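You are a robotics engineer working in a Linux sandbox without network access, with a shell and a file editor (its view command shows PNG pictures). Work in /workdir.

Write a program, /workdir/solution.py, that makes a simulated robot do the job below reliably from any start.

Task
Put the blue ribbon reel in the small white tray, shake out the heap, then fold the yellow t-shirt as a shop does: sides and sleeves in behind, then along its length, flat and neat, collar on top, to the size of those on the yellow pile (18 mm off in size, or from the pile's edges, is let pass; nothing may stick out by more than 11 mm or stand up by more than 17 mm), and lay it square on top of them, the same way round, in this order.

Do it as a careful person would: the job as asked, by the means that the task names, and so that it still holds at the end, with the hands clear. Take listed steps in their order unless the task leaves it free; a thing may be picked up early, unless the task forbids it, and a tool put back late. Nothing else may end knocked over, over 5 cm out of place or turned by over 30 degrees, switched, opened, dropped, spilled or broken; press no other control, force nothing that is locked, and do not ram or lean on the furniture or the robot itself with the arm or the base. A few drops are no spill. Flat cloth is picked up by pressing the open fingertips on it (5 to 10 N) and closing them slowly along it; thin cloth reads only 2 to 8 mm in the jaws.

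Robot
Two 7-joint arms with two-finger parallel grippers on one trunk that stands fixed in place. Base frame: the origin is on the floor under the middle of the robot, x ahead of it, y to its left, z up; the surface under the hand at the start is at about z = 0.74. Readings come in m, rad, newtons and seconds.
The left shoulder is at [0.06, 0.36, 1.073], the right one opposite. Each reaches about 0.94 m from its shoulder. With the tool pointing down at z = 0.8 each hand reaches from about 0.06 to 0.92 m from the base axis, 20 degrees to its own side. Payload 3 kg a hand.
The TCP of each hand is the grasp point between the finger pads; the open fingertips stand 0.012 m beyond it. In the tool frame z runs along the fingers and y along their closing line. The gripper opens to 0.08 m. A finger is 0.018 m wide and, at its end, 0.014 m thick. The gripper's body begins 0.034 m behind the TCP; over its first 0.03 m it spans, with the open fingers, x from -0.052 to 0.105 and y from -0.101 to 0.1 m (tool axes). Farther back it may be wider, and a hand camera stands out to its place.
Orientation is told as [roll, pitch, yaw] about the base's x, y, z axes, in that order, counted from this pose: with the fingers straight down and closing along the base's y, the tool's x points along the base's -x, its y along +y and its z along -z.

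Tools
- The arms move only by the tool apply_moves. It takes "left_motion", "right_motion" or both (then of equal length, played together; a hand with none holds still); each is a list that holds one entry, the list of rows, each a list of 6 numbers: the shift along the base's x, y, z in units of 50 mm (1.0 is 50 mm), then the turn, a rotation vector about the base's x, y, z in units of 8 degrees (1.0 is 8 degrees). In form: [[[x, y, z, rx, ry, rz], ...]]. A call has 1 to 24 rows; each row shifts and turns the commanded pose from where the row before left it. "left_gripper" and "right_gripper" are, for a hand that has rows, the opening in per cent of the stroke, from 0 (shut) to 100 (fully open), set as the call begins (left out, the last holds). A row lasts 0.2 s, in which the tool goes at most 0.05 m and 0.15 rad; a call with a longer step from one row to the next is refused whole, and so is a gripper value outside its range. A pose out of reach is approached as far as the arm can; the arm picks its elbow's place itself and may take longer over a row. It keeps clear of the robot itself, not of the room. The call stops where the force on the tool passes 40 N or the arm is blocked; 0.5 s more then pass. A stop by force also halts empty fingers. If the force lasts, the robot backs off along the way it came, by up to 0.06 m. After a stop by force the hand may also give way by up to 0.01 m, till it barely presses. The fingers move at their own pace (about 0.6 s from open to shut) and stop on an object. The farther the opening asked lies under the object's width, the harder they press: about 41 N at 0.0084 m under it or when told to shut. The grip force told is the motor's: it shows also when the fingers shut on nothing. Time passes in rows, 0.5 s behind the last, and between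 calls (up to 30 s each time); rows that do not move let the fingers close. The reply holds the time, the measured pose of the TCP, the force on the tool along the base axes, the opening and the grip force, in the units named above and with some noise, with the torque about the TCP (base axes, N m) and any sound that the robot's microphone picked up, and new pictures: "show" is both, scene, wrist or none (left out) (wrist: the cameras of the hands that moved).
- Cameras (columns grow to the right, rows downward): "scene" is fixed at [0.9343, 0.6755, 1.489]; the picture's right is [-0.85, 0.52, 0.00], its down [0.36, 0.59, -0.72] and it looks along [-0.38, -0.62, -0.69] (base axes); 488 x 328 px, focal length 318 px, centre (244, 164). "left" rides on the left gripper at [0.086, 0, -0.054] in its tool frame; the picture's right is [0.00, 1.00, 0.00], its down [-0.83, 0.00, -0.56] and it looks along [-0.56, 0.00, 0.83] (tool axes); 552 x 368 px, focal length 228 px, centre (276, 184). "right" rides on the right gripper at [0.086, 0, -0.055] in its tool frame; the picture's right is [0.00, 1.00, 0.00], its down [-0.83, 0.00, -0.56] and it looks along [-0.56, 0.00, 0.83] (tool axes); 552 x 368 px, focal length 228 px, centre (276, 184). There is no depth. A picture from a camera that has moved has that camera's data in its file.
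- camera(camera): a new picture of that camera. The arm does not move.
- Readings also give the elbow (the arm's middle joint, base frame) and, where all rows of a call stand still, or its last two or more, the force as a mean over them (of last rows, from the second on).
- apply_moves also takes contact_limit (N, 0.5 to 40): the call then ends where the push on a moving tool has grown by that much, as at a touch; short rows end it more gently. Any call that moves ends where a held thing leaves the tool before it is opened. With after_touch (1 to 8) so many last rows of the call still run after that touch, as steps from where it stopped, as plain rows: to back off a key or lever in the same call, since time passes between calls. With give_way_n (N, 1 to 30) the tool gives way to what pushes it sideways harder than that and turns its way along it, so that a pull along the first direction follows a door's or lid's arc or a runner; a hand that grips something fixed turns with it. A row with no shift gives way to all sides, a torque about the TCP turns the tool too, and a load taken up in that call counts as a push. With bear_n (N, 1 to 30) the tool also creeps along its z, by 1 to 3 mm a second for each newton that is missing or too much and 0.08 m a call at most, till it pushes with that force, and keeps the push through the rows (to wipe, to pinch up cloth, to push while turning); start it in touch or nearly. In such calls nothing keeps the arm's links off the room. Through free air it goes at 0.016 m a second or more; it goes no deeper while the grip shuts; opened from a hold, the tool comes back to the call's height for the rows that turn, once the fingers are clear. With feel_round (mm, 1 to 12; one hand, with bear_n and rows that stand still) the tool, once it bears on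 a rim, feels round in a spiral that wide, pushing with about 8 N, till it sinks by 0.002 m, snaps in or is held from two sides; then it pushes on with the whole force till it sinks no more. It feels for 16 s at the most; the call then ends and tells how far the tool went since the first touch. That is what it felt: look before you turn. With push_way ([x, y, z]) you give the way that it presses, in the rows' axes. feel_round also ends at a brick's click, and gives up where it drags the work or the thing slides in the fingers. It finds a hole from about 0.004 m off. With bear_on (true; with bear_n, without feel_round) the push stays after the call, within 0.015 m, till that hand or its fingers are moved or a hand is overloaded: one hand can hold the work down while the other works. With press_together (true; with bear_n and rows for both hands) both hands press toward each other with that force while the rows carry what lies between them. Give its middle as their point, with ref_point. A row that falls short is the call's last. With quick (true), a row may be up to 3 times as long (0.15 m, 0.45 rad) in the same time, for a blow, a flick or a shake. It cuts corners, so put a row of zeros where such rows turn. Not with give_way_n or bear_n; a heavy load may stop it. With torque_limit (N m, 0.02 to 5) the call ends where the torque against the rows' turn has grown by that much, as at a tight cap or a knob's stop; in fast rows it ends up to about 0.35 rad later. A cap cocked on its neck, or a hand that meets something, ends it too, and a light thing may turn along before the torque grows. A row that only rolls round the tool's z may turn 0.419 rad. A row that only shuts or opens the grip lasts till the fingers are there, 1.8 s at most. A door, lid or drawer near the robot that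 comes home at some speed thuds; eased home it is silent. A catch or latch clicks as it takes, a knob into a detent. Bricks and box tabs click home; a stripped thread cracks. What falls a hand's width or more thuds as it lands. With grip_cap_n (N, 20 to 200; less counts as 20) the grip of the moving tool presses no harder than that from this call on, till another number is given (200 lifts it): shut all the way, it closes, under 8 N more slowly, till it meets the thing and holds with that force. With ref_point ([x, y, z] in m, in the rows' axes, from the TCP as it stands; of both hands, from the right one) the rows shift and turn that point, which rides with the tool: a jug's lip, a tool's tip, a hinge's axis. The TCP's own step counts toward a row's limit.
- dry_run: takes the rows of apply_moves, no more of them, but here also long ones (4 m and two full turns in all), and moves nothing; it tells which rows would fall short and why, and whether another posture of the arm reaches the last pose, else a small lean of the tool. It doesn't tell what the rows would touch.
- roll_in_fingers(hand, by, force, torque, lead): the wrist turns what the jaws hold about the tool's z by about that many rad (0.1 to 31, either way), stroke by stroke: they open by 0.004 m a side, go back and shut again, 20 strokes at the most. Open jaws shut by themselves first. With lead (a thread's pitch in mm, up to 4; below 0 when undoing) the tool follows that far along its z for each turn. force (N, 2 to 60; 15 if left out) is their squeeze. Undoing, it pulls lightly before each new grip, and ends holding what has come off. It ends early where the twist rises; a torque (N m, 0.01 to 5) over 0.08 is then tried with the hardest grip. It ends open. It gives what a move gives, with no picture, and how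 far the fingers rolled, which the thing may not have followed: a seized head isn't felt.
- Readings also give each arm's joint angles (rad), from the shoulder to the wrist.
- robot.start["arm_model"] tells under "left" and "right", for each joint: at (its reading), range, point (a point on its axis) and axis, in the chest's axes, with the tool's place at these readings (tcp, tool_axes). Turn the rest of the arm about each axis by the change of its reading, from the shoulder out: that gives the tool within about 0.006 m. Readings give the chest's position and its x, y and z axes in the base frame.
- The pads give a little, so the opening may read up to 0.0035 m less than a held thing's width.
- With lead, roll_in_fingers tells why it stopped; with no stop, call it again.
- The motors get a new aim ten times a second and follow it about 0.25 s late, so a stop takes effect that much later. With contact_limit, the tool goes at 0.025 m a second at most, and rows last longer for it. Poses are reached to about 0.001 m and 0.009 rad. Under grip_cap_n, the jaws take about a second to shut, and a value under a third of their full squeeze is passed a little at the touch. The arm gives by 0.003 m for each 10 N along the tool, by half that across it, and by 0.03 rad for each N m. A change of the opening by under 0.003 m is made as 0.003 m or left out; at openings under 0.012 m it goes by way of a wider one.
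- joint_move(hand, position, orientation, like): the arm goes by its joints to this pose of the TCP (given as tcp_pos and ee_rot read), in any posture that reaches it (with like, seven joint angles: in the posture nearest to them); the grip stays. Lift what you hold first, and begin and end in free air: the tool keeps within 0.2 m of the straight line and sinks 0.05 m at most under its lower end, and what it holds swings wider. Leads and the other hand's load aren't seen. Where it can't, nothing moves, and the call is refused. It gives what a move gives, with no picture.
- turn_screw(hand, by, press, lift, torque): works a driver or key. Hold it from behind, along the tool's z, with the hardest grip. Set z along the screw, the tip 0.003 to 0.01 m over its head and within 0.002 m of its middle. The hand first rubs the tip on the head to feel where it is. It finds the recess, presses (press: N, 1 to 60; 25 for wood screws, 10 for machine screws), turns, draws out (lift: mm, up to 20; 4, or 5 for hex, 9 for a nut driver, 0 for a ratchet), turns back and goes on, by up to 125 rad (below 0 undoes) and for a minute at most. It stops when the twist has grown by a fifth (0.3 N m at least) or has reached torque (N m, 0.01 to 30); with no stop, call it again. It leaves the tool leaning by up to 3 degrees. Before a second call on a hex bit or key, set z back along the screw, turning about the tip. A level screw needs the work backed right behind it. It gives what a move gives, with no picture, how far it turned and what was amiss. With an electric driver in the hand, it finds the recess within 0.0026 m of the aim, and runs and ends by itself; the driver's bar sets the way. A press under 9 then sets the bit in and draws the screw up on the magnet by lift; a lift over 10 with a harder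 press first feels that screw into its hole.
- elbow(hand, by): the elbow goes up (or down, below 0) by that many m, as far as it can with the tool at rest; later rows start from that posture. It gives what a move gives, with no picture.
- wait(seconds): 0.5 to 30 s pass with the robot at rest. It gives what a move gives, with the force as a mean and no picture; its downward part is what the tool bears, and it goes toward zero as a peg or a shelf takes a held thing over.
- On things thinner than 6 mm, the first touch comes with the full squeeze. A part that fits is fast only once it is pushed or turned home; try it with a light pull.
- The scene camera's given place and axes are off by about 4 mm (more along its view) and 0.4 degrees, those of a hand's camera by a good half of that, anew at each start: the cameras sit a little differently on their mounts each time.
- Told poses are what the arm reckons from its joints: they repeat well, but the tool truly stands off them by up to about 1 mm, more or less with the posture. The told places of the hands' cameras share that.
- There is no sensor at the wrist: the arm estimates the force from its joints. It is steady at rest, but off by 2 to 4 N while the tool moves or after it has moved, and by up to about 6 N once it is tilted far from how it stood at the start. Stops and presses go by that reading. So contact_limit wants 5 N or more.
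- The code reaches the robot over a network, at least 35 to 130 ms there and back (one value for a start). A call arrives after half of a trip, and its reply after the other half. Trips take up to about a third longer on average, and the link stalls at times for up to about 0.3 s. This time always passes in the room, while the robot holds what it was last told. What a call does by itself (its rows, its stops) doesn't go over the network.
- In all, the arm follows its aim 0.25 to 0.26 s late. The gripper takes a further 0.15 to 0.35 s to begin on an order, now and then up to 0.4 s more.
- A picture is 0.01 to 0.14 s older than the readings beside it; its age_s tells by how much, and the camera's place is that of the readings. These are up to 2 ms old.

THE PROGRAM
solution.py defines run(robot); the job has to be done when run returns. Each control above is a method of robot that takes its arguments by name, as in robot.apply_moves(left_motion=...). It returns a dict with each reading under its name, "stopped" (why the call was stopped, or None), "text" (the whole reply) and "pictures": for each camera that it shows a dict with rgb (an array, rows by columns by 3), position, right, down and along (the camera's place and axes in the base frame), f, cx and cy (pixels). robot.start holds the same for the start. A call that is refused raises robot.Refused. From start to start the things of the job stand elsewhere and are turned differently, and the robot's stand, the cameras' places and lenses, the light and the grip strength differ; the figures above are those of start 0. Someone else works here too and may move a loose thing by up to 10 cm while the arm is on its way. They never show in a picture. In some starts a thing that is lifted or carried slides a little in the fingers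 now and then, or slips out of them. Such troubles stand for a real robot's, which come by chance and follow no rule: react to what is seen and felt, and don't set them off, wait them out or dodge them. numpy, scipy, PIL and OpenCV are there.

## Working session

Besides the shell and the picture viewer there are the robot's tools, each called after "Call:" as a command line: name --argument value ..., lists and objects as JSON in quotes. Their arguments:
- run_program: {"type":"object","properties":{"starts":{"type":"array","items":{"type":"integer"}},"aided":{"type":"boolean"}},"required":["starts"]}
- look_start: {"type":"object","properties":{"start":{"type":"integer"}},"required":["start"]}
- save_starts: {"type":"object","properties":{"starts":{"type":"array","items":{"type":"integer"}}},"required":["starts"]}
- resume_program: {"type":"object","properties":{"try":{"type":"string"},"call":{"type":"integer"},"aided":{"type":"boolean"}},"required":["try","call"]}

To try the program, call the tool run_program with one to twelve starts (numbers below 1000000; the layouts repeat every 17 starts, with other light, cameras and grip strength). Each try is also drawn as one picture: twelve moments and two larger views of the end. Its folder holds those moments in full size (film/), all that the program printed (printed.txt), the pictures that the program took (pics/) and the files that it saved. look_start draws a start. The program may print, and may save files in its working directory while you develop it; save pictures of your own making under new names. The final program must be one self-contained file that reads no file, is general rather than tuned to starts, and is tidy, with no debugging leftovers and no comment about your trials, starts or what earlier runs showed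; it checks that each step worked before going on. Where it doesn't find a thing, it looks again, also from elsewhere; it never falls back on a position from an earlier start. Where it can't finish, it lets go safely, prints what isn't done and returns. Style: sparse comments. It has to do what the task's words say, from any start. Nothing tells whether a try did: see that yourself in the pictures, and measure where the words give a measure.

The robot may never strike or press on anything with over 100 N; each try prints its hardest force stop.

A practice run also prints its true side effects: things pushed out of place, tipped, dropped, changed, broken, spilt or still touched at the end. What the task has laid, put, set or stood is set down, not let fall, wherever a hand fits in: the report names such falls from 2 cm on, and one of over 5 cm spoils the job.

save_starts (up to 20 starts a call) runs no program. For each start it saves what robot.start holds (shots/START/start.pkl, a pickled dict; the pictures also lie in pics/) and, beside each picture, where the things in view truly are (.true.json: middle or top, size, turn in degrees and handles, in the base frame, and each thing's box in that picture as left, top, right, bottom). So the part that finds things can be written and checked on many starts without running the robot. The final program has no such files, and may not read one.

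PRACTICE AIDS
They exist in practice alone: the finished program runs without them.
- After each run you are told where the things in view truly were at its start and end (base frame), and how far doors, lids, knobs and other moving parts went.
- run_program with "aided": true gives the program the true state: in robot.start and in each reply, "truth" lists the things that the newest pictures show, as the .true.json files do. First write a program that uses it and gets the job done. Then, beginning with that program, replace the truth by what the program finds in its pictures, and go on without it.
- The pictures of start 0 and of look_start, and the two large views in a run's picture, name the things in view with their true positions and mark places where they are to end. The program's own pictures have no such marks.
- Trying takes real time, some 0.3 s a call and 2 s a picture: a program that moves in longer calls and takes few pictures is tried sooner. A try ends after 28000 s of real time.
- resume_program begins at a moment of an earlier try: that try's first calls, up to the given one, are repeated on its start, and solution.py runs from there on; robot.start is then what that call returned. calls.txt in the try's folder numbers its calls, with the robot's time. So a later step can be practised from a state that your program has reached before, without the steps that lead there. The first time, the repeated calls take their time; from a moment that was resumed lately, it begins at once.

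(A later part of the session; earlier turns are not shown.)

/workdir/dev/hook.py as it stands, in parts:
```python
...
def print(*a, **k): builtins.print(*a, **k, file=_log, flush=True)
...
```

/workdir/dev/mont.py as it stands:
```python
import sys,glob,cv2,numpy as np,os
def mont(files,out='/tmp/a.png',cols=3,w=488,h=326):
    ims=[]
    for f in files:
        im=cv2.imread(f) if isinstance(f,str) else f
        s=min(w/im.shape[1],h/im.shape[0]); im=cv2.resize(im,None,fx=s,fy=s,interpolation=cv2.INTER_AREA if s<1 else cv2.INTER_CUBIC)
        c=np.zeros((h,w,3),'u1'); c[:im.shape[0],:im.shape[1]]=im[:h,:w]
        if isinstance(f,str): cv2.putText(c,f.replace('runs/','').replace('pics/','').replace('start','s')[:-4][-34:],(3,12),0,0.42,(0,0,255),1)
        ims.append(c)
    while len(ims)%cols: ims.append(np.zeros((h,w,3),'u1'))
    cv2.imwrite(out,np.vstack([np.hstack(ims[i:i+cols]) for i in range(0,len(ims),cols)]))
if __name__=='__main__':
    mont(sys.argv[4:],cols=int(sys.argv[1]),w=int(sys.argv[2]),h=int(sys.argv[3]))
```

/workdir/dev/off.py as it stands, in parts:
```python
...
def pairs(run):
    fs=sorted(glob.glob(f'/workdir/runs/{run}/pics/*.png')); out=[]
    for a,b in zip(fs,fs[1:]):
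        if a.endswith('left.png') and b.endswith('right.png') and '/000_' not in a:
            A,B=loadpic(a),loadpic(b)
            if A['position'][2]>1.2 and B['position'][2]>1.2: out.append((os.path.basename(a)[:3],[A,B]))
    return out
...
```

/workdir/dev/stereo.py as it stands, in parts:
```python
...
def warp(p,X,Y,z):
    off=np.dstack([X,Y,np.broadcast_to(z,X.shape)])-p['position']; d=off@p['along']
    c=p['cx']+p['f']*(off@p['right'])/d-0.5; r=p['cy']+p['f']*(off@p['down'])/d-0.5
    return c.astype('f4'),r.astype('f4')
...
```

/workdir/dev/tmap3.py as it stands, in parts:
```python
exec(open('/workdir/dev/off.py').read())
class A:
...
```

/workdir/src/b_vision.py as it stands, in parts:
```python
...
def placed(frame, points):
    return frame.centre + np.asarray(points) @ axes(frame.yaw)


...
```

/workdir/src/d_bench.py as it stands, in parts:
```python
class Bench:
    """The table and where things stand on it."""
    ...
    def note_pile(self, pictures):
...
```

```bash
cd /workdir; grep -v '^  #' runs/035_start1/log.txt | cut -c1-330 | tail -70
```

```text
> spread {left:([0.579, 0.327, 0.752],R),right:([0.528, 0.022, 0.752],R)} 0.311 0.460 real 545
TRUE  yellow t-shirt {'own_corners': [[0.823, -0.02, 0.757], [0.83, 0.313, 0.753], [0.523, 0.393, 0.741], [0.481, -0.024, 0.76]], 'neck': [0.407, 0.146, 0.742], 'lies_open': 0.85, 'top_z': 0.77, 'centre': [0.62, 0.156, 0.745], 'corners': [[0.502, 0.382, 0.752], [0.491, -0.069, 0.75], [0.838, -0.016, 0.755], [0.84, 0.328, 0.758]]
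= pile True Box([0.475, -0.32],84.0,[0.3, 0.25]) Box([0.474, -0.319],84.0,[0.241, 0.208]) near/left 0.35 0.48
> work_on mask(0.159) mask(0.004) real 734
= fit_shirt Lie([0.638, 0.154],-178.1,m0.67,ov0.905)
= best_hold (0.144,({left:([0.436, 0.05, 0.752],R),right:([0.833, 0.008, 0.752],R)},0.429,0.390))
> spread {left:([0.436, 0.05, 0.752],R),right:([0.833, 0.008, 0.752],R)} 0.429 0.390 real 734
TRUE  yellow t-shirt {'own_corners': [[0.779, -0.056, 0.777], [0.54, -0.051, 0.742], [0.431, 0.325, 0.746], [0.654, 0.249, 0.748]], 'neck': [0.71, 0.388, 0.742], 'lies_open': 0.75, 'top_z': 0.777, 'centre': [0.663, 0.174, 0.745], 'corners': [[0.431, 0.325, 0.746], [0.531, -0.055, 0.742], [0.796, -0.074, 0.756], [0.786, 0.383, 0.
= pile True Box([0.475, -0.321],84.0,[0.3, 0.25]) Box([0.474, -0.319],84.0,[0.241, 0.209]) near/left 0.35 0.48
> work_on mask(0.139) mask(0.000) real 989
= fit_shirt Lie([0.68, 0.183],87.0,m0.47,ov0.784)
> spread {left:([0.609, 0.371, 0.752],R),right:([0.572, -0.018, 0.752],R)} 0.420 0.370 real 989
TRUE  yellow t-shirt {'own_corners': [[0.517, -0.091, 0.747], [0.712, -0.08, 0.753], [0.616, 0.284, 0.749], [0.424, 0.268, 0.741]], 'neck': [0.688, 0.377, 0.742], 'lies_open': 0.72, 'top_z': 0.769, 'centre': [0.65, 0.163, 0.745], 'corners': [[0.424, 0.268, 0.741], [0.517, -0.091, 0.747], [0.771, -0.074, 0.749], [0.765, 0.381, 0.
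= pile True Box([0.475, -0.32],84.1,[0.3, 0.25]) Box([0.474, -0.318],84.1,[0.241, 0.207]) near/left 0.35 0.48
> work_on mask(0.135) mask(0.000) real 1203
= fit_shirt Lie([0.685, 0.145],89.9,m0.58,ov0.753)
> fold_near_side {left:([0.583, 0.346, 0.752],R),right:([0.584, -0.079, 0.752],R)} 0.420 real 1204
> fold_far_side real 1371
TRUE  yellow t-shirt {'own_corners': [[0.45, -0.089, 0.742], [0.649, -0.108, 0.753], [0.8, 0.244, 0.752], [0.578, 0.274, 0.749]], 'neck': [0.551, 0.37, 0.742], 'lies_open': 0.75, 'top_z': 0.767, 'centre': [0.556, 0.156, 0.746], 'corners': [[0.397, -0.084, 0.752], [0.659, -0.113, 0.743], [0.8, 0.244, 0.752], [0.455, 0.373, 0.758]
= pile True Box([0.475, -0.321],83.9,[0.3, 0.25]) Box([0.474, -0.319],83.9,[0.243, 0.208]) near/left 0.35 0.48
= fit_shirt Lie([0.529, 0.143],84.3,m0.92,ov0.946)
= edge_line ([0.003, 0.102],0.011)
Shaking the shirt out again: the first side is not folded neatly
> let_go real 1379
TRUE  yellow t-shirt {'own_corners': [[0.45, -0.089, 0.742], [0.649, -0.108, 0.753], [0.8, 0.244, 0.752], [0.578, 0.274, 0.749]], 'neck': [0.551, 0.37, 0.742], 'lies_open': 0.75, 'top_z': 0.767, 'centre': [0.556, 0.156, 0.746], 'corners': [[0.397, -0.084, 0.752], [0.659, -0.113, 0.743], [0.8, 0.244, 0.752], [0.455, 0.373, 0.758]
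= pile True Box([0.476, -0.32],84.0,[0.3, 0.25]) Box([0.474, -0.319],84.0,[0.241, 0.208]) near/left 0.35 0.48
> work_on mask(0.138) mask(0.004) real 1386
= fit_shirt Lie([0.528, 0.143],84.1,m0.57,ov0.756)
= best_hold (0.013,({left:([0.651, 0.34, 0.752],R),right:([0.599, -0.087, 0.752],R)},0.420,0.370))
> spread {left:([0.651, 0.34, 0.752],R),right:([0.599, -0.087, 0.752],R)} 0.420 0.370 real 1387
TRUE  yellow t-shirt {'own_corners': [[0.497, -0.083, 0.743], [0.736, -0.079, 0.742], [0.624, 0.305, 0.741], [0.398, 0.291, 0.743]], 'neck': [0.667, 0.387, 0.742], 'lies_open': 0.77, 'top_z': 0.765, 'centre': [0.635, 0.173, 0.745], 'corners': [[0.398, 0.291, 0.743], [0.497, -0.082, 0.754], [0.773, -0.076, 0.752], [0.758, 0.385, 
= pile True Box([0.475, -0.321],84.0,[0.3, 0.25]) Box([0.474, -0.319],84.0,[0.241, 0.208]) near/left 0.35 0.48
> work_on mask(0.141) mask(0.004) real 1571
= fit_shirt Lie([0.664, 0.154],90.1,m0.59,ov0.776)
> fold_near_side {left:([0.565, 0.361, 0.752],R),right:([0.564, -0.073, 0.752],R)} 0.420 real 1572
> fold_far_side real 1747
TRUE  yellow t-shirt {'own_corners': [[0.449, -0.088, 0.749], [0.649, -0.111, 0.751], [0.803, 0.247, 0.748], [0.573, 0.281, 0.749]], 'neck': [0.55, 0.374, 0.742], 'lies_open': 0.77, 'top_z': 0.763, 'centre': [0.554, 0.156, 0.745], 'corners': [[0.396, -0.087, 0.745], [0.661, -0.113, 0.742], [0.803, 0.247, 0.748], [0.45, 0.375, 0.
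= pile True Box([0.476, -0.321],84.1,[0.3, 0.25]) Box([0.474, -0.319],84.1,[0.243, 0.208]) near/left 0.35 0.48
= fit_shirt Lie([0.527, 0.144],83.0,m0.91,ov0.951)
= edge_line ([-0.001, 0.104],0.005)
TRUE  yellow t-shirt {'own_corners': [[0.456, -0.088, 0.751], [0.558, -0.101, 0.742], [0.507, 0.295, 0.746], [0.585, 0.283, 0.741]], 'neck': [0.56, 0.373, 0.742], 'lies_open': 0.55, 'top_z': 0.763, 'centre': [0.531, 0.159, 0.747], 'corners': [[0.402, -0.087, 0.744], [0.605, -0.106, 0.752], [0.658, 0.354, 0.761], [0.459, 0.375, 0
= pile True Box([0.476, -0.321],84.1,[0.3, 0.25]) Box([0.474, -0.318],84.1,[0.242, 0.208]) near/left 0.35 0.48
= edge_line ([0.004, 0.103],0.005)
= edge_line ([-0.009, -0.102],0.004)
= find_strip (Box([0.53, 0.14],82.9,[0.492, 0.205]),0.006)
> fold_onto_pile Box([0.53, 0.14],82.9,[0.492, 0.205]) real 1872
> bring Box([0.478, -0.278],82.9,[0.3, 0.25]) [1, 1] 0.012 3 real 1872
> slide Box([0.478, -0.278],82.9,[0.3, 0.25]) [1, 1] real 1872
> look_at_pile [0.478, -0.278] real 1884
TRUE  yellow t-shirt {'own_corners': [[0.456, -0.088, 0.751], [0.558, -0.101, 0.742], [0.507, 0.295, 0.746], [0.585, 0.283, 0.741]], 'neck': [0.56, 0.373, 0.742], 'lies_open': 0.55, 'top_z': 0.763, 'centre': [0.531, 0.159, 0.747], 'corners': [[0.402, -0.087, 0.744], [0.605, -0.106, 0.752], [0.658, 0.354, 0.761], [0.459, 0.375, 0
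= pile True Box([0.477, -0.283],83.8,[0.3, 0.25]) Box([0.476, -0.285],83.8,[0.238, 0.209]) near/left 0.35 0.48
= across ({left:([0.441, 0.151, 0.752],R),right:([0.622, 0.128, 0.752],R)},0.553)
= across ({left:([0.443, 0.15, 0.752],R),right:([0.624, 0.123, 0.772],R)},2.031)
= across ({left:([0.444, 0.156, 0.79],R),right:([0.624, 0.129, 0.788],R)},2.114)
= across ({left:([0.448, 0.201, 0.86],R),right:([0.628, 0.174, 0.859],R)},2.147)
= across ({left:([0.453, 0.251, 0.91],R),right:([0.632, 0.223, 0.909],R)},2.262)
= across ({left:([0.444, 0.181, 0.915],R),right:([0.624, 0.154, 0.914],R)},2.022)
= across ({left:([0.427, 0.061, 0.9],R),right:([0.609, 0.036, 0.899],R)},2.072)
= across ({left:([0.414, -0.028, 0.868],R),right:([0.596, -0.052, 0.867],R)},2.017)
= across ({left:([0.399, -0.148, 0.862],R),right:([0.581, -0.17, 0.861],R)},2.126)
= across ({left:([0.38, -0.325, 0.852],R),right:([0.562, -0.346, 0.852],R)},2.277)
= across ({left:([0.373, -0.383, 0.832],R),right:([0.555, -0.405, 0.832],R)},2.275)
> look_at_pile real 2188
TRUE  yellow t-shirt {'own_corners': [[0.422, -0.18, 0.795], [0.552, -0.2, 0.799], [0.45, -0.245, 0.799], [0.481, -0.246, 0.795]], 'neck': [0.477, -0.182, 0.795], 'lies_open': 0.3, 'top_z': 0.827, 'centre': [0.468, -0.298, 0.799], 'corners': [[0.356, -0.397, 0.81], [0.564, -0.418, 0.807], [0.597, -0.2, 0.795], [0.374, -0.175, 0.
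= pile True Box([0.481, -0.283],83.5,[0.3, 0.25]) Box([0.474, -0.287],83.5,[0.252, 0.253]) near/left 0.35 0.48
> bring Box([0.582, 0.031],14.3,[0.3, 0.25]) [1, 1] 0.018 8 real 2195
> slide Box([0.582, 0.031],14.3,[0.3, 0.25]) [1, 1] real 2195
> look_at_pile [0.582, 0.031] real 2290
TRUE  yellow t-shirt {'own_corners': [[0.654, 0.118, 0.795], [0.683, -0.011, 0.799], [0.604, 0.068, 0.799], [0.615, 0.038, 0.795]], 'neck': [0.672, 0.066, 0.795], 'lies_open': 0.31, 'top_z': 0.826, 'centre': [0.561, 0.031, 0.799], 'corners': [[0.426, 0.097, 0.81], [0.492, -0.1, 0.795], [0.7, -0.052, 0.795], [0.64, 0.163, 0.783]]
= pile True Box([0.58, 0.03],15.6,[0.3, 0.25]) Box([0.573, 0.033],15.6,[0.254, 0.261]) near/left 0.35 0.48
```

```bash
cd /workdir && grep -v '^  #' runs/035_start12/log.txt | cut -c1-330 | tail -70
```

```text
= best_hold (0.156,({left:([0.833, 0.003, 0.752],R),right:([0.431, -0.068, 0.752],R)},0.429,0.390))
> spread {left:([0.833, 0.003, 0.752],R),right:([0.431, -0.068, 0.752],R)} 0.429 0.390 real 839
TRUE  yellow t-shirt {'own_corners': [[0.875, 0.063, 0.757], [0.582, 0.008, 0.745], [0.498, -0.348, 0.751], [0.694, -0.25, 0.754]], 'neck': [0.78, -0.404, 0.742], 'lies_open': 0.76, 'top_z': 0.77, 'centre': [0.715, -0.185, 0.745], 'corners': [[0.491, -0.34, 0.748], [0.831, -0.405, 0.742], [0.875, 0.063, 0.757], [0.573, 0.014, 0.
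= pile True Box([0.518, 0.33],-80.1,[0.3, 0.25]) Box([0.517, 0.328],-80.1,[0.241, 0.207]) near/left 0.4 0.482
> work_on mask(0.143) mask(0.000) real 1048
= fit_shirt Lie([0.734, -0.183],-80.8,m0.61,ov0.812)
> spread {left:([0.599, 0.006, 0.752],R),right:([0.678, -0.392, 0.752],R)} 0.420 0.370 real 1048
TRUE  yellow t-shirt {'own_corners': [[0.554, 0.091, 0.747], [0.793, 0.052, 0.751], [0.65, -0.284, 0.754], [0.465, -0.289, 0.75]], 'neck': [0.735, -0.384, 0.743], 'lies_open': 0.74, 'top_z': 0.765, 'centre': [0.693, -0.165, 0.745], 'corners': [[0.554, 0.091, 0.747], [0.465, -0.289, 0.75], [0.819, -0.377, 0.747], [0.818, 0.08, 0.
= pile True Box([0.518, 0.33],-80.0,[0.3, 0.25]) Box([0.518, 0.328],-80.0,[0.242, 0.207]) near/left 0.4 0.482
> work_on mask(0.139) mask(0.000) real 1222
= fit_shirt Lie([0.724, -0.148],-89.0,m0.58,ov0.756)
> fold_near_side {left:([0.623, 0.074, 0.752],R),right:([0.64, -0.359, 0.752],R)} 0.420 real 1222
> fold_far_side real 1419
TRUE  yellow t-shirt {'own_corners': [[0.493, 0.095, 0.742], [0.712, 0.097, 0.75], [0.851, -0.249, 0.751], [0.635, -0.276, 0.743]], 'neck': [0.592, -0.374, 0.743], 'lies_open': 0.74, 'top_z': 0.764, 'centre': [0.61, -0.155, 0.745], 'corners': [[0.443, 0.086, 0.748], [0.494, -0.371, 0.75], [0.851, -0.249, 0.751], [0.712, 0.105, 0
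= pile True Box([0.518, 0.33],-80.3,[0.3, 0.25]) Box([0.517, 0.328],-80.3,[0.245, 0.207]) near/left 0.4 0.482
= fit_shirt Lie([0.583, -0.144],-84.1,m0.92,ov0.952)
Shaking the shirt out again: the shirt does not lie face up
> let_go real 1427
TRUE  yellow t-shirt {'own_corners': [[0.493, 0.095, 0.742], [0.712, 0.097, 0.75], [0.851, -0.249, 0.751], [0.635, -0.276, 0.743]], 'neck': [0.592, -0.374, 0.743], 'lies_open': 0.74, 'top_z': 0.764, 'centre': [0.61, -0.155, 0.745], 'corners': [[0.443, 0.086, 0.748], [0.494, -0.371, 0.75], [0.851, -0.249, 0.751], [0.712, 0.105, 0
= pile True Box([0.518, 0.33],-80.1,[0.3, 0.25]) Box([0.518, 0.327],-80.1,[0.242, 0.207]) near/left 0.4 0.482
> work_on mask(0.140) mask(0.000) real 1433
= fit_shirt Lie([0.583, -0.144],-84.8,m0.60,ov0.769)
= best_hold (0.007,({left:([0.661, 0.085, 0.752],R),right:([0.696, -0.341, 0.752],R)},0.420,0.370))
> spread {left:([0.661, 0.085, 0.752],R),right:([0.696, -0.341, 0.752],R)} 0.420 0.370 real 1433
TRUE  yellow t-shirt {'own_corners': [[0.542, 0.085, 0.742], [0.779, 0.077, 0.742], [0.695, -0.306, 0.742], [0.452, -0.294, 0.748]], 'neck': [0.718, -0.387, 0.744], 'lies_open': 0.77, 'top_z': 0.767, 'centre': [0.686, -0.172, 0.745], 'corners': [[0.452, -0.294, 0.748], [0.808, -0.381, 0.754], [0.832, 0.07, 0.748], [0.542, 0.085,
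= pile True Box([0.518, 0.33],-80.0,[0.3, 0.25]) Box([0.518, 0.328],-80.0,[0.241, 0.207]) near/left 0.4 0.482
> work_on mask(0.146) mask(0.000) real 1605
= fit_shirt Lie([0.708, -0.155],-89.3,m0.59,ov0.787)
> spread {left:([0.61, 0.072, 0.752],R),right:([0.619, -0.366, 0.752],R)} 0.420 0.370 real 1605
TRUE  yellow t-shirt {'own_corners': [[0.763, 0.081, 0.748], [0.564, 0.071, 0.748], [0.469, -0.293, 0.75], [0.667, -0.298, 0.751]], 'neck': [0.736, -0.394, 0.742], 'lies_open': 0.75, 'top_z': 0.761, 'centre': [0.696, -0.175, 0.745], 'corners': [[0.556, 0.074, 0.753], [0.469, -0.293, 0.75], [0.825, -0.385, 0.751], [0.831, 0.081, 
= pile True Box([0.518, 0.33],-80.0,[0.3, 0.25]) Box([0.517, 0.328],-80.0,[0.242, 0.207]) near/left 0.4 0.482
> work_on mask(0.142) mask(0.000) real 1800
= fit_shirt Lie([0.726, -0.158],-88.6,m0.59,ov0.768)
> fold_near_side {left:([0.622, 0.064, 0.752],R),right:([0.635, -0.371, 0.752],R)} 0.420 real 1801
> fold_far_side real 1972
TRUE  yellow t-shirt {'own_corners': [[0.717, 0.118, 0.752], [0.489, 0.081, 0.743], [0.621, -0.261, 0.741], [0.848, -0.242, 0.75]], 'neck': [0.599, -0.372, 0.742], 'lies_open': 0.77, 'top_z': 0.762, 'centre': [0.605, -0.151, 0.745], 'corners': [[0.439, 0.085, 0.75], [0.499, -0.373, 0.758], [0.848, -0.242, 0.75], [0.717, 0.118, 0
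= pile True Box([0.518, 0.33],-80.2,[0.3, 0.25]) Box([0.518, 0.327],-80.2,[0.244, 0.207]) near/left 0.4 0.482
= fit_shirt Lie([0.576, -0.138],-83.4,m0.90,ov0.935)
= edge_line ([0.014, -0.107],0.002)
TRUE  yellow t-shirt {'own_corners': [[0.592, 0.103, 0.742], [0.49, 0.08, 0.743], [0.622, -0.26, 0.741], [0.555, -0.287, 0.746]], 'neck': [0.604, -0.372, 0.742], 'lies_open': 0.55, 'top_z': 0.765, 'centre': [0.578, -0.155, 0.747], 'corners': [[0.444, 0.086, 0.753], [0.502, -0.37, 0.746], [0.703, -0.349, 0.757], [0.646, 0.11, 0.7
= pile True Box([0.518, 0.33],-80.3,[0.3, 0.25]) Box([0.518, 0.327],-80.3,[0.244, 0.207]) near/left 0.4 0.482
= edge_line ([-0.005, 0.102],0.005)
= edge_line ([-0.014, -0.106],0.003)
= find_strip (Box([0.575, -0.14],-82.2,[0.497, 0.208]),0.008)
> fold_onto_pile Box([0.575, -0.14],-82.2,[0.497, 0.208]) real 2087
> bring Box([0.517, 0.279],-82.2,[0.3, 0.25]) [-1, 1] 0.012 3 real 2087
> slide Box([0.517, 0.279],-82.2,[0.3, 0.25]) [-1, 1] real 2087
> look_at_pile [0.517, 0.279] real 2102
TRUE  yellow t-shirt {'own_corners': [[0.592, 0.103, 0.742], [0.49, 0.08, 0.743], [0.622, -0.26, 0.741], [0.555, -0.287, 0.746]], 'neck': [0.604, -0.372, 0.742], 'lies_open': 0.55, 'top_z': 0.765, 'centre': [0.578, -0.155, 0.747], 'corners': [[0.444, 0.086, 0.753], [0.502, -0.37, 0.746], [0.703, -0.349, 0.757], [0.646, 0.11, 0.7
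= pile True Box([0.516, 0.284],-81.8,[0.3, 0.25]) Box([0.514, 0.285],-81.8,[0.233, 0.207]) near/left 0.4 0.482
= across ({left:([0.664, -0.128, 0.752],R),right:([0.486, -0.153, 0.752],R)},1.175)
Traceback (most recent call last):
  File "solution.py", line 1367, in run
    try: _run(Spy(robot))
         ~~~~^^^^^^^^^^^^
  File "solution.py", line 1274, in run
    shirt.fold_onto_pile(strip)
    ~~~~~~~~~~~~~~~~~~~~^^^^^^^
  File "solution.py", line 1331, in g
    r = f(*a, **k)
  File "solution.py", line 1257, in fold_onto_pile
    arms.carry(*self.length_fold(strip, pile, self.take_middle(strip)), step=0.028)
                                              ~~~~~~~~~~~~~~~~^^^^^^^
  File "solution.py", line 1233, in take_middle
    arms.move(apart(lifted(poses, 0.9), 0.13), lifted(poses, 0.87))
    ~~~~~~~~~^^^^^^^^^^^^^^^^^^^^^^^^^^^^^^^^^^^^^^^^^^^^^^^^^^^^^^
  File "solution.py", line 222, in move
    raise Trouble(f"a move was stopped: {stopped}")
<run_path>.Trouble: a move was stopped: stopped in row 6 (left hand): the arm was blocked (arm near the other arm); the commanded pose is now the measured one
```

View /workdir/runs/035_start1/film.png

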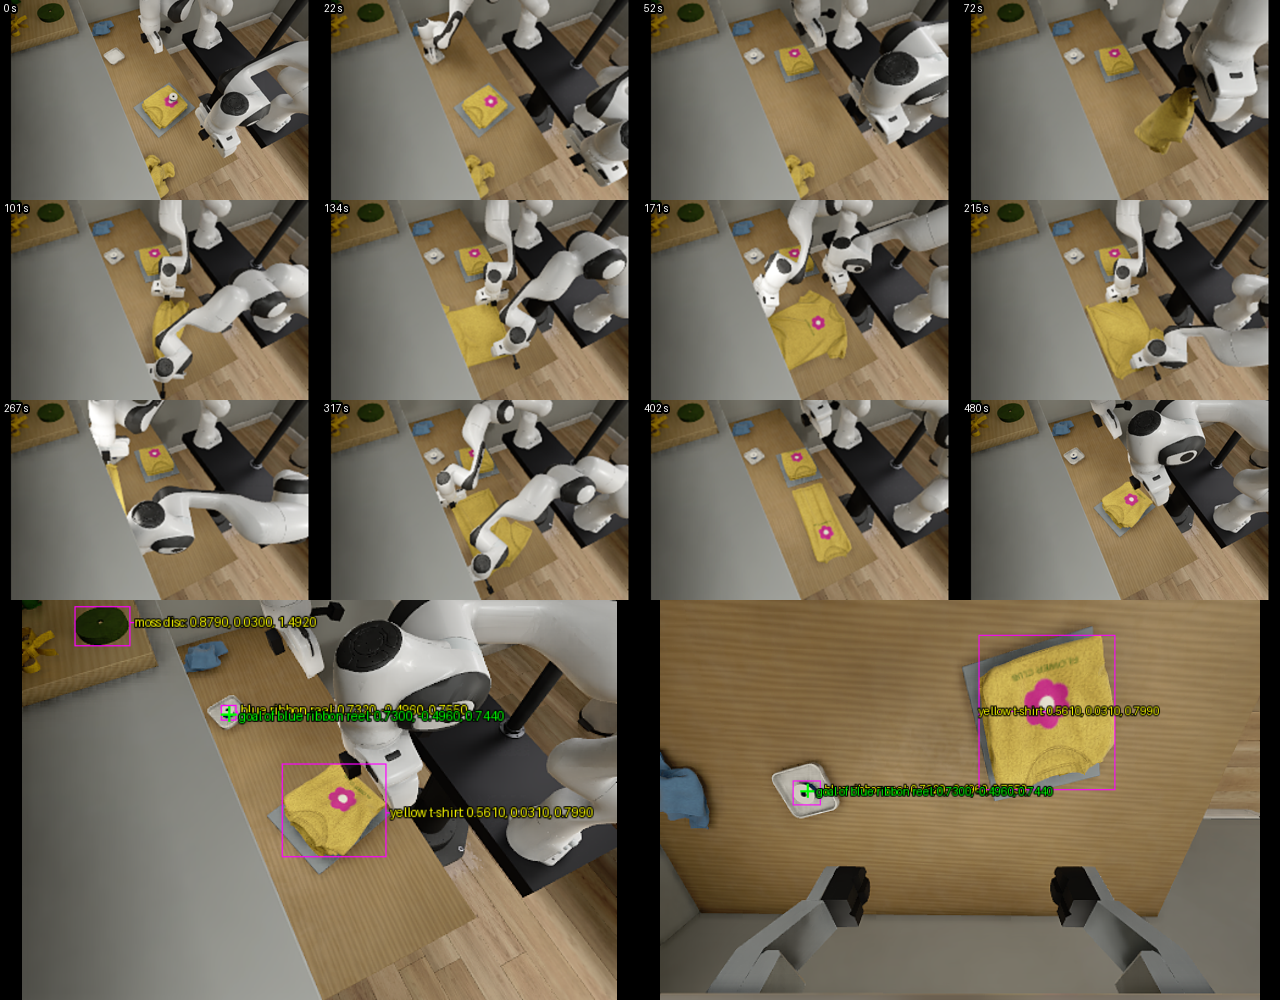

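```bash
cd /workdir && grep TRUE runs/035_start1/log.txt | tail -2; ls runs/035_start1/pics | tail -12; cat dev/stereo.py; python3 - <<'E'
import cv2,glob,numpy as np
fs=sorted(f for f in glob.glob('/workdir/runs/035_start1/pics/*.png'))[-4:]
ims=[cv2.resize(cv2.imread(f),None,fx=1.5,fy=1.5) for f in fs]
cv2.imwrite('/tmp/a.png',np.vstack([np.hstack(ims[:2]),np.hstack(ims[2:])]))
E
grep '^  #' runs/035_start1/log.txt | tail -32 | cut -c1-250
```

```text
TRUE  yellow t-shirt {'own_corners': [[0.422, -0.18, 0.795], [0.552, -0.2, 0.799], [0.45, -0.245, 0.799], [0.481, -0.246, 0.795]], 'neck': [0.477, -0.182, 0.795], 'lies_open': 0.3, 'top_z': 0.827, 'centre': [0.468, -0.298, 0.799], 'corners': [[0.356, -0.397, 0.81], [0.564, -0.418, 0.807], [0.597, -0.2, 0.795], [0.374, -0.175, 0.783]]} real 2194
TRUE  yellow t-shirt {'own_corners': [[0.654, 0.118, 0.795], [0.683, -0.011, 0.799], [0.604, 0.068, 0.799], [0.615, 0.038, 0.795]], 'neck': [0.672, 0.066, 0.795], 'lies_open': 0.31, 'top_z': 0.826, 'centre': [0.561, 0.031, 0.799], 'corners': [[0.426, 0.097, 0.81], [0.492, -0.1, 0.795], [0.7, -0.052, 0.795], [0.64, 0.163, 0.783]]} real 2296
219_left.json
219_left.png
220_right.json
220_right.png
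242_left.json
242_left.png
243_right.json
243_right.png
251_left.json
251_left.png
252_right.json
252_right.png
import sys; sys.path.insert(0,'/workdir/dev')
import numpy as np, cv2
from util import loadpic
def warp(p,X,Y,z):
    off=np.dstack([X,Y,np.broadcast_to(z,X.shape)])-p['position']; d=off@p['along']
    c=p['cx']+p['f']*(off@p['right'])/d-0.5; r=p['cy']+p['f']*(off@p['down'])/d-0.5
    return c.astype('f4'),r.astype('f4')
def stereo(ps,centre,half=0.17,zs=np.arange(0.73,0.86,0.001),cell=0.001,sig=5):
    a=np.arange(half,-half,-cell); X,Y=np.meshgrid(centre[0]+a,centre[1]+a,indexing='ij')
    gs=[]
    for p in ps:
        g=np.log(p['rgb'].astype('f4')+4); g=cv2.GaussianBlur(g,(0,0),0.6)-cv2.GaussianBlur(g,(0,0),3); gs.append(g[...,0]+g[...,1])
    vol=[]
    for z in zs:
        w=[cv2.remap(g,*warp(p,X,Y,z),cv2.INTER_LINEAR) for g,p in zip(gs,ps)]; s=0;n=0
        B=lambda x: cv2.GaussianBlur(x,(0,0),sig); v=[B(x*x) for x in w]
        for i in range(len(w)):
            for j in range(i): s=s+B(w[i]*w[j])/np.sqrt(v[i]*v[j]+1e-9); n+=1
        vol.append(s/n)
    vol=np.array(vol); H=zs[vol.argmax(0)].astype('f4'); H=cv2.medianBlur(H,5); q=vol.max(0)
    rgb=np.mean([cv2.remap(p['rgb'],*warp(p,X,Y,H),cv2.INTER_LINEAR) for p in ps],0).astype('u1')
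    return X,Y,H,q,rgb
def report(ps,centre,base=0.74,tag=''):
    X,Y,H,q,rgb=stereo(ps,centre,zs=np.arange(base-0.012,base+0.06,0.001))
    l=np.log(rgb.astype('f4')+4); warm=l[...,1]-l[...,2]; green=l[...,1]-l[...,0]
    m=((np.minimum(warm+2*green,warm-0.2)>0.21)|((warm<0)&(green<-0.45)))&(q>0.35)
    m=cv2.erode(cv2.morphologyEx(m.astype('u1'),cv2.MORPH_CLOSE,np.ones((5,5))),np.ones((5,5)))>0
    h=(H[m]-base)*1000; txt=tag+' h p10/50/75/90/99 %s'%np.round(np.percentile(h,[10,50,75,90,99])).astype(int)
    print(txt)
    col=cv2.applyColorMap(np.clip((H-base)/0.045*255,0,255).astype('u1'),cv2.COLORMAP_JET); col[q<0.35]=0
    im=np.hstack([rgb[...,::-1],col]).copy(); cv2.putText(im,txt,(4,14),0,0.45,(255,255,255),1)
    return im
if __name__=='__main__':
    ps=[loadpic(f) for f in sys.argv[4:]]
    im=report(ps,np.array([float(sys.argv[1]),float(sys.argv[2])]),float(sys.argv[3]))
    cv2.imwrite('/tmp/a.png',cv2.resize(im,None,fx=2,fy=2))
  #172 t=382.4  l [0.668, 0.338, 0.878] [0, 0, -90] F[-2.0, 0.5, 1.1] g0.0242 r [0.614, -0.096, 0.876] [0, 0, 90] F[-0.4, -1.1, -1.2] g0.0239  
  #173 t=386.2 left_gr=100.0 right_g=100.0 l [0.556, 0.311, 1.22] [0, 10, 0] F[-1.6, -0.8, 0.5] g0.0801 r [0.556, -0.03, 1.219] [0, 10, 0] F[0.1, 0.7, -0.7] g0.0801  
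  #176 t=392.3 left_gr=35.0 right_g=35.0 l [0.36, -0.15, 0.78] [0, -6, -51] F[-0.7, -0.3, 1.1] g0.0286 r [0.59, -0.49, 0.782] [0, -6, 129] F[0.1, 0.7, -0.8] g0.0281  
  #177 t=393.7  l [0.361, -0.152, 0.756] [0, -6, -51] F[-1.6, 0.1, 1.3] g0.0286 r [0.591, -0.49, 0.757] [0, -6, 129] F[-0.4, 0.6, -0.4] g0.0281  
  #178 t=395.3  l [0.372, -0.116, 0.757] [0, -6, -53] F[-5.6, 2.2, 3.7] g0.0289 r [0.583, -0.442, 0.756] [0, -6, 129] F[1.2, -3.9, 1.2] g0.0283  
  #179 t=397.6  l [0.351, -0.085, 0.906] [0, -6, -52] F[-0.3, 0.3, 0.2] g0.0286 r [0.607, -0.472, 0.904] [0, -6, 127] F[0.8, -0.3, 0.0] g0.0281  
  #180 t=402.4 left_gr=100.0 right_g=100.0 l [0.479, -0.09, 1.22] [0, 10, 0] F[-1.1, -0.7, 0.7] g0.0796 r [0.477, -0.41, 1.22] [0, 10, 0] F[1.1, 0.3, -0.2] g0.0801  
  #183 t=405.9 joint_move {'hand': 'left', 'position': [0.5, 0.36, 1.07], 'orientation': [0, 0, 0], 'like': [0, -0.3, 0, 2.4, 0, 1.0, 0]} lbow: [0.0392, -0.3631, 1.3991] / chest position: [-0.0003, 0.0001, 1.073] / chest axes: [[1.0, 0.0001, 0.0001],
  #184 t=407.4 joint_move {'hand': 'right', 'position': [0.5, -0.36, 1.07], 'orientation': [0, 0, 0], 'like': [0, -0.3, 0, 2.4, 0, 1.0, 0]} right_elbow: [0.0391, -0.3592, 1.3989] / chest position: [-0.0003, 0.0001, 1.073] / chest axes: [[1.0, 0.0, 0.
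  #185 t=413.4 left_gr=55.0 right_g=55.0 l [0.44, 0.31, 1.001] [0, 0, -7] F[-0.4, 0.4, 1.2] g0.0434 r [0.622, -0.031, 1.001] [0, -15, 173] F[-0.2, 1.5, -0.1] g0.0439  
  #186 t=415.8 right_g=55.0 r [0.621, 0.128, 0.769] [0, -9, 173] F[0.5, 0.4, 0.0] g0.0439  
  #187 t=417.1 bear_n=7 r [0.62, 0.128, 0.758] [0, -9, 173] F[0.6, 0.3, 0.8] g0.0439  
  #188 t=418.5 bear_n=7 r [0.62, 0.128, 0.756] [0, -9, 173] F[0.3, -0.7, 6.5] g0.0439  
  #189 t=424.7 bear_n=7 right_g=0.0 r [0.62, 0.129, 0.756] [0, -9, 173] F[-0.9, 0.0, 7.1] g0.0062  
  #190 t=426.3  r [0.623, 0.123, 0.767] [-26, -22, -177] F[-0.2, 1.4, 0.4] g0.0060  
  #191 t=428.1  l [0.442, 0.15, 0.87] [0, 12, -7] F[-0.6, 1.0, 0.4] g0.0434  
  #192 t=429.7 left_gr=55.0 l [0.447, 0.151, 0.767] [0, 12, -7] F[-2.5, 0.8, 1.2] g0.0434  
  #193 t=431.1 bear_n=7 l [0.446, 0.151, 0.762] [0, 12, -7] F[-1.8, -0.6, 1.7] g0.0434  
  #194 t=432.4 bear_n=7 l [0.445, 0.151, 0.758] [0, 12, -7] F[-0.9, -0.5, 6.1] g0.0434  
  #195 t=438.6 bear_n=7 left_gr=0.0 l [0.445, 0.152, 0.758] [0, 12, -7] F[-0.8, 0.4, 7.2] g0.0065  
  #196 t=445.3  l [0.4, -0.124, 0.861] [0, -6, -6] F[-0.7, 0.4, 1.0] g0.0052 r [0.584, -0.144, 0.862] [-13, -12, 176] F[0.7, 0.1, -1.5] g0.0060  
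  #197 t=448.9  l [0.372, -0.383, 0.831] [-8, -9, -5] F[-1.6, 0.4, 1.7] g0.0052 r [0.555, -0.404, 0.831] [-4, -6, 174] F[1.1, 0.8, -0.4] g0.0060  
  #198 t=450.7 left_gr=40.0 right_g=40.0 l [0.372, -0.383, 0.831] [-8, -9, -5] F[-1.7, 0.1, 1.9] g0.0322 r [0.555, -0.404, 0.831] [-4, -6, 174] F[1.4, 0.5, -0.3] g0.0320  
  #199 t=452.1  l [0.37, -0.403, 0.92] [-10, -10, -4] F[-1.0, 0.3, 0.2] g0.0322 r [0.553, -0.425, 0.922] [-4, -6, 174] F[0.4, 0.0, 0.0] g0.0320  
  #200 t=453.5  l [0.369, -0.264, 0.92] [-10, -10, -4] F[-2.2, -0.6, 1.2] g0.0322 r [0.552, -0.564, 0.921] [-4, -6, 174] F[0.4, 1.4, -1.1] g0.0320  
  #201 t=458.7 left_gr=100.0 right_g=100.0 l [0.477, -0.091, 1.22] [0, 10, 0] F[-0.3, -0.2, 0.4] g0.0801 r [0.477, -0.411, 1.22] [0, 10, 0] F[-0.1, 0.5, -0.2] g0.0801  
  #204 t=464.0 left_gr=35.0 right_g=35.0 l [0.367, -0.112, 0.782] [0, -6, -51] F[-1.4, -0.3, 0.5] g0.0281 r [0.594, -0.452, 0.781] [0, -6, 129] F[0.7, 1.0, -0.3] g0.0281  
  #205 t=465.4  l [0.368, -0.112, 0.756] [0, -6, -52] F[-1.7, -0.4, 1.4] g0.0281 r [0.594, -0.455, 0.756] [0, -6, 128] F[0.4, 0.8, -0.5] g0.0281  
  #206 t=471.6  l [0.636, 0.175, 0.756] [0, -6, -107] F[-3.0, 5.6, 3.0] g0.0283 r [0.489, -0.185, 0.756] [0, -6, 73] F[0.5, -0.3, 0.4] g0.0276  
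  #207 t=473.0  l [0.696, 0.189, 0.756] [0, -6, -121] F[-2.3, 4.3, 0.3] g0.0281 r [0.469, -0.127, 0.756] [0, -6, 59] F[-1.1, -5.4, 0.7] g0.0278  
  #208 t=475.3  l [0.715, 0.22, 0.905] [0, -6, -121] F[-1.8, -0.2, 0.9] g0.0281 r [0.449, -0.156, 0.905] [0, -6, 60] F[1.2, -0.7, -1.1] g0.0276  
  #209 t=479.9 left_gr=100.0 right_g=100.0 l [0.582, 0.191, 1.221] [0, 10, 0] F[-0.5, 0.0, 0.7] g0.0801 r [0.581, -0.13, 1.221] [0, 10, 0] F[-0.8, 0.6, -0.7] g0.0796  
```

View /tmp/a.png

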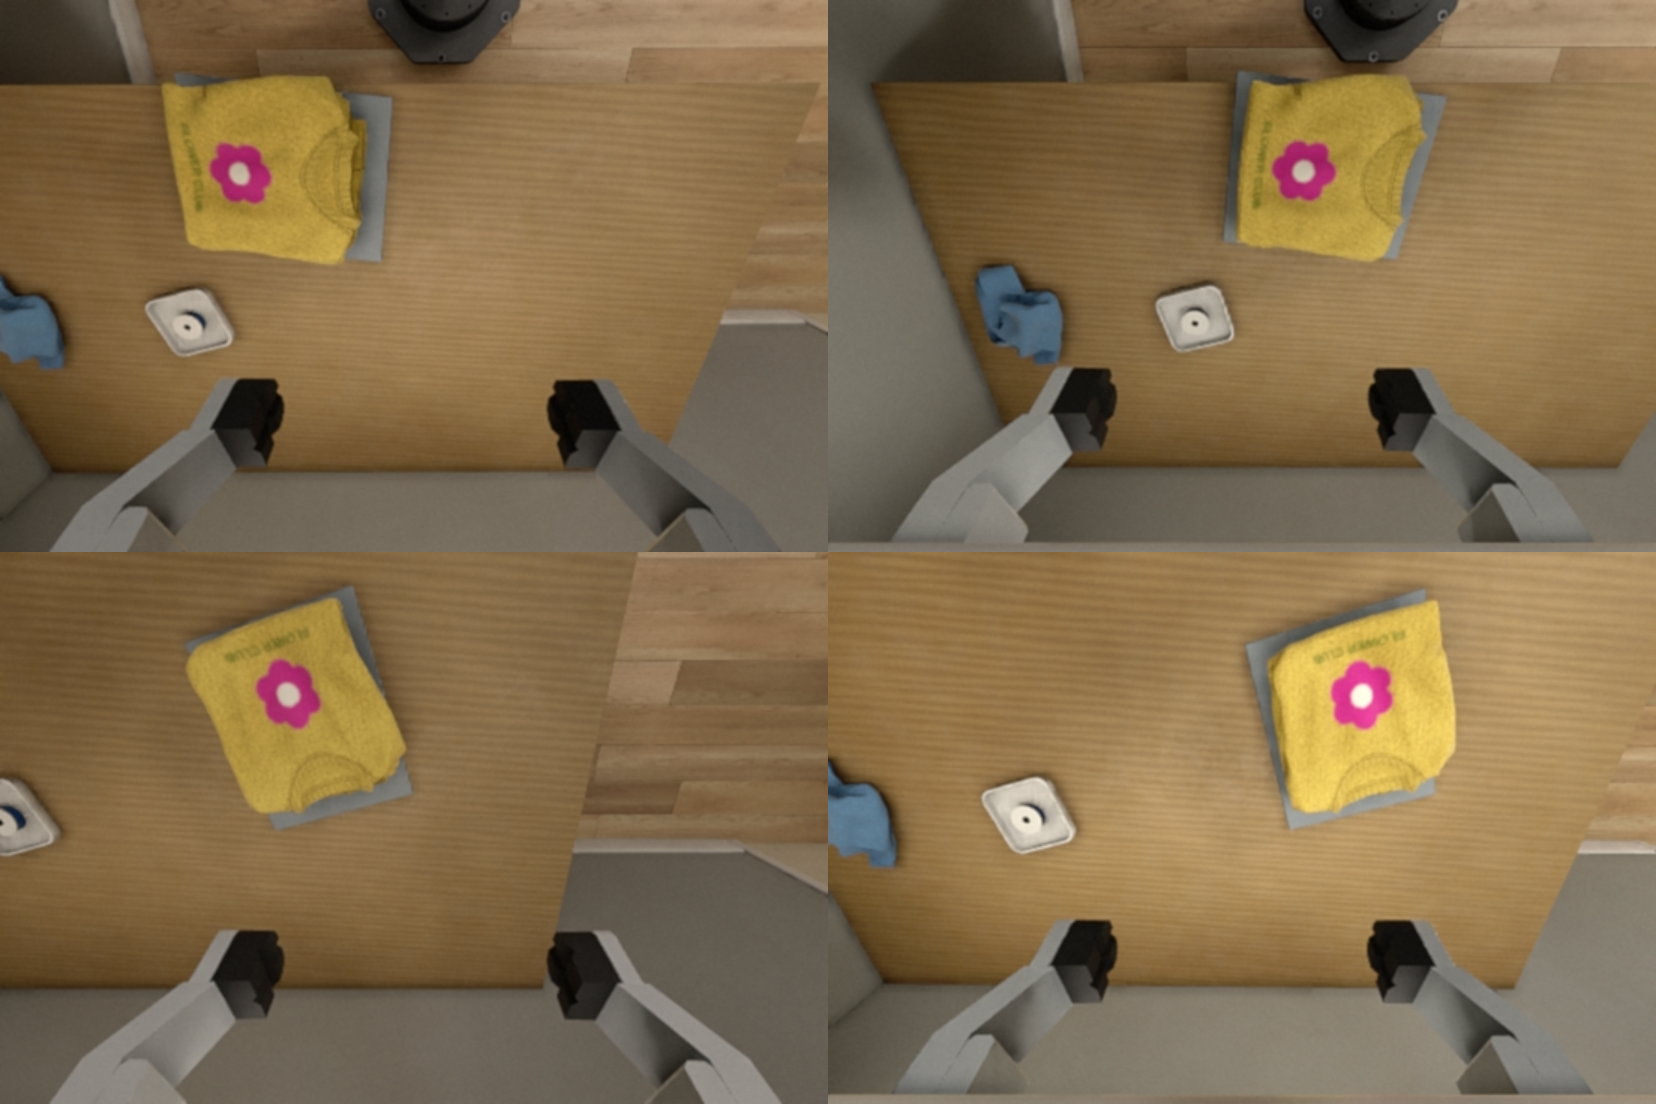

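```bash
cd /workdir && cat > dev/pk.py <<'E'
exec(open('/workdir/dev/off.py').read())
import stereo as ST
def packet(ps,mat,tag=''):
    a=np.arange(0.17,-0.17,-0.001); U,V=np.meshgrid(a,a,indexing='ij'); P=placed(mat,np.dstack([U,V])); X,Y=P[...,0],P[...,1]
    gs=[]
    for p in ps:
        g=np.log(p['rgb'].astype('f4')+4); g=cv2.GaussianBlur(g,(0,0),0.6)-cv2.GaussianBlur(g,(0,0),3); gs.append(g[...,0]+g[...,1])
    zs=np.arange(0.735,0.85,0.001); vol=[]
    for z in zs:
        w=[cv2.remap(g,*ST.warp(p,X,Y,z),cv2.INTER_LINEAR) for g,p in zip(gs,ps)]; s=0;n=0
        B=lambda x: cv2.GaussianBlur(x,(0,0),5); v=[B(x*x) for x in w]
        for i in range(len(w)):
            for j in range(i): s=s+B(w[i]*w[j])/np.sqrt(v[i]*v[j]+1e-9); n+=1
        vol.append(s/n)
    vol=np.array(vol); H=cv2.medianBlur(zs[vol.argmax(0)].astype('f4'),5); q=vol.max(0)
    ims=[cv2.remap(p['rgb'],*ST.warp(p,X,Y,0.805),cv2.INTER_LINEAR)[...,::-1].copy() for p in ps[:2]]
    col=cv2.applyColorMap(np.clip((H-0.789)/0.045*255,0,255).astype('u1'),cv2.COLORMAP_JET); col[q<0.3]=0
    inner=(np.abs(U)<0.11)&(np.abs(V)<0.095)&(q>0.35)
    txt=tag+' h %s'%np.round(np.percentile((H[inner]-0.789)*1000,[10,50,75,90,99])).astype(int); print(txt)
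    for im in ims+[col]:
        for m,c in ((0,(255,0,0)),(18,(0,0,255))): cv2.rectangle(im,(170-107-m,170-122-m),(170+107+m,170+122+m),c,1)
    im=np.hstack(ims+[col]).copy(); cv2.putText(im,txt,(4,14),0,0.45,(255,255,255),1)
    return im
if __name__=='__main__':
    rows=[]
    for spec in sys.argv[1:]:
        run,k=spec.split(':'); ps=pairs(run)[int(k)][1]
        b=Bench(None); b.note_pile(ps); print(b.mat,b.pile)
        rows.append(packet(ps,b.mat,spec))
    cv2.imwrite('/tmp/a.png',cv2.resize(np.vstack(rows),None,fx=1.5,fy=1.5))
E
python3 dev/pk.py 035_start1:-3 035_start1:-2 035_start1:-1; cat runs/035_start1/pics/251_left.json | head -c 600; ls runs/035_start1/pics | grep -c true
```

```text
Box(centre=array([ 0.47721927, -0.28318443]), yaw=83.82882493949619, size=array([0.3 , 0.25])) Box(centre=array([ 0.47580479, -0.28515261]), yaw=83.82882493949619, size=array([0.23819167, 0.20872174]))
035_start1:-3 h [-12  -4   0   5  53]
Box(centre=array([ 0.48069724, -0.28327488]), yaw=83.48548176428898, size=array([0.3 , 0.25])) Box(centre=array([ 0.47400713, -0.28689942]), yaw=83.48548176428898, size=array([0.25155603, 0.25253176]))
035_start1:-2 h [ 9 20 26 32 57]
Box(centre=array([0.57951465, 0.03015077]), yaw=15.646517645536958, size=array([0.3 , 0.25])) Box(centre=array([0.57344623, 0.03257482]), yaw=15.646517645536958, size=array([0.25386258, 0.26148633]))
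035_start1:-1 h [ 8 18 24 28 34]
{"position": [0.5071, 0.1901, 1.2902], "right": [-0.0003, 1.0, 0.0008], "down": [0.9108, 0.0, 0.4128], "along": [0.4128, 0.0008, -0.9108], "f": 227.6, "cx": 276.0, "cy": 184.0, "age_s": 0.049}0
```

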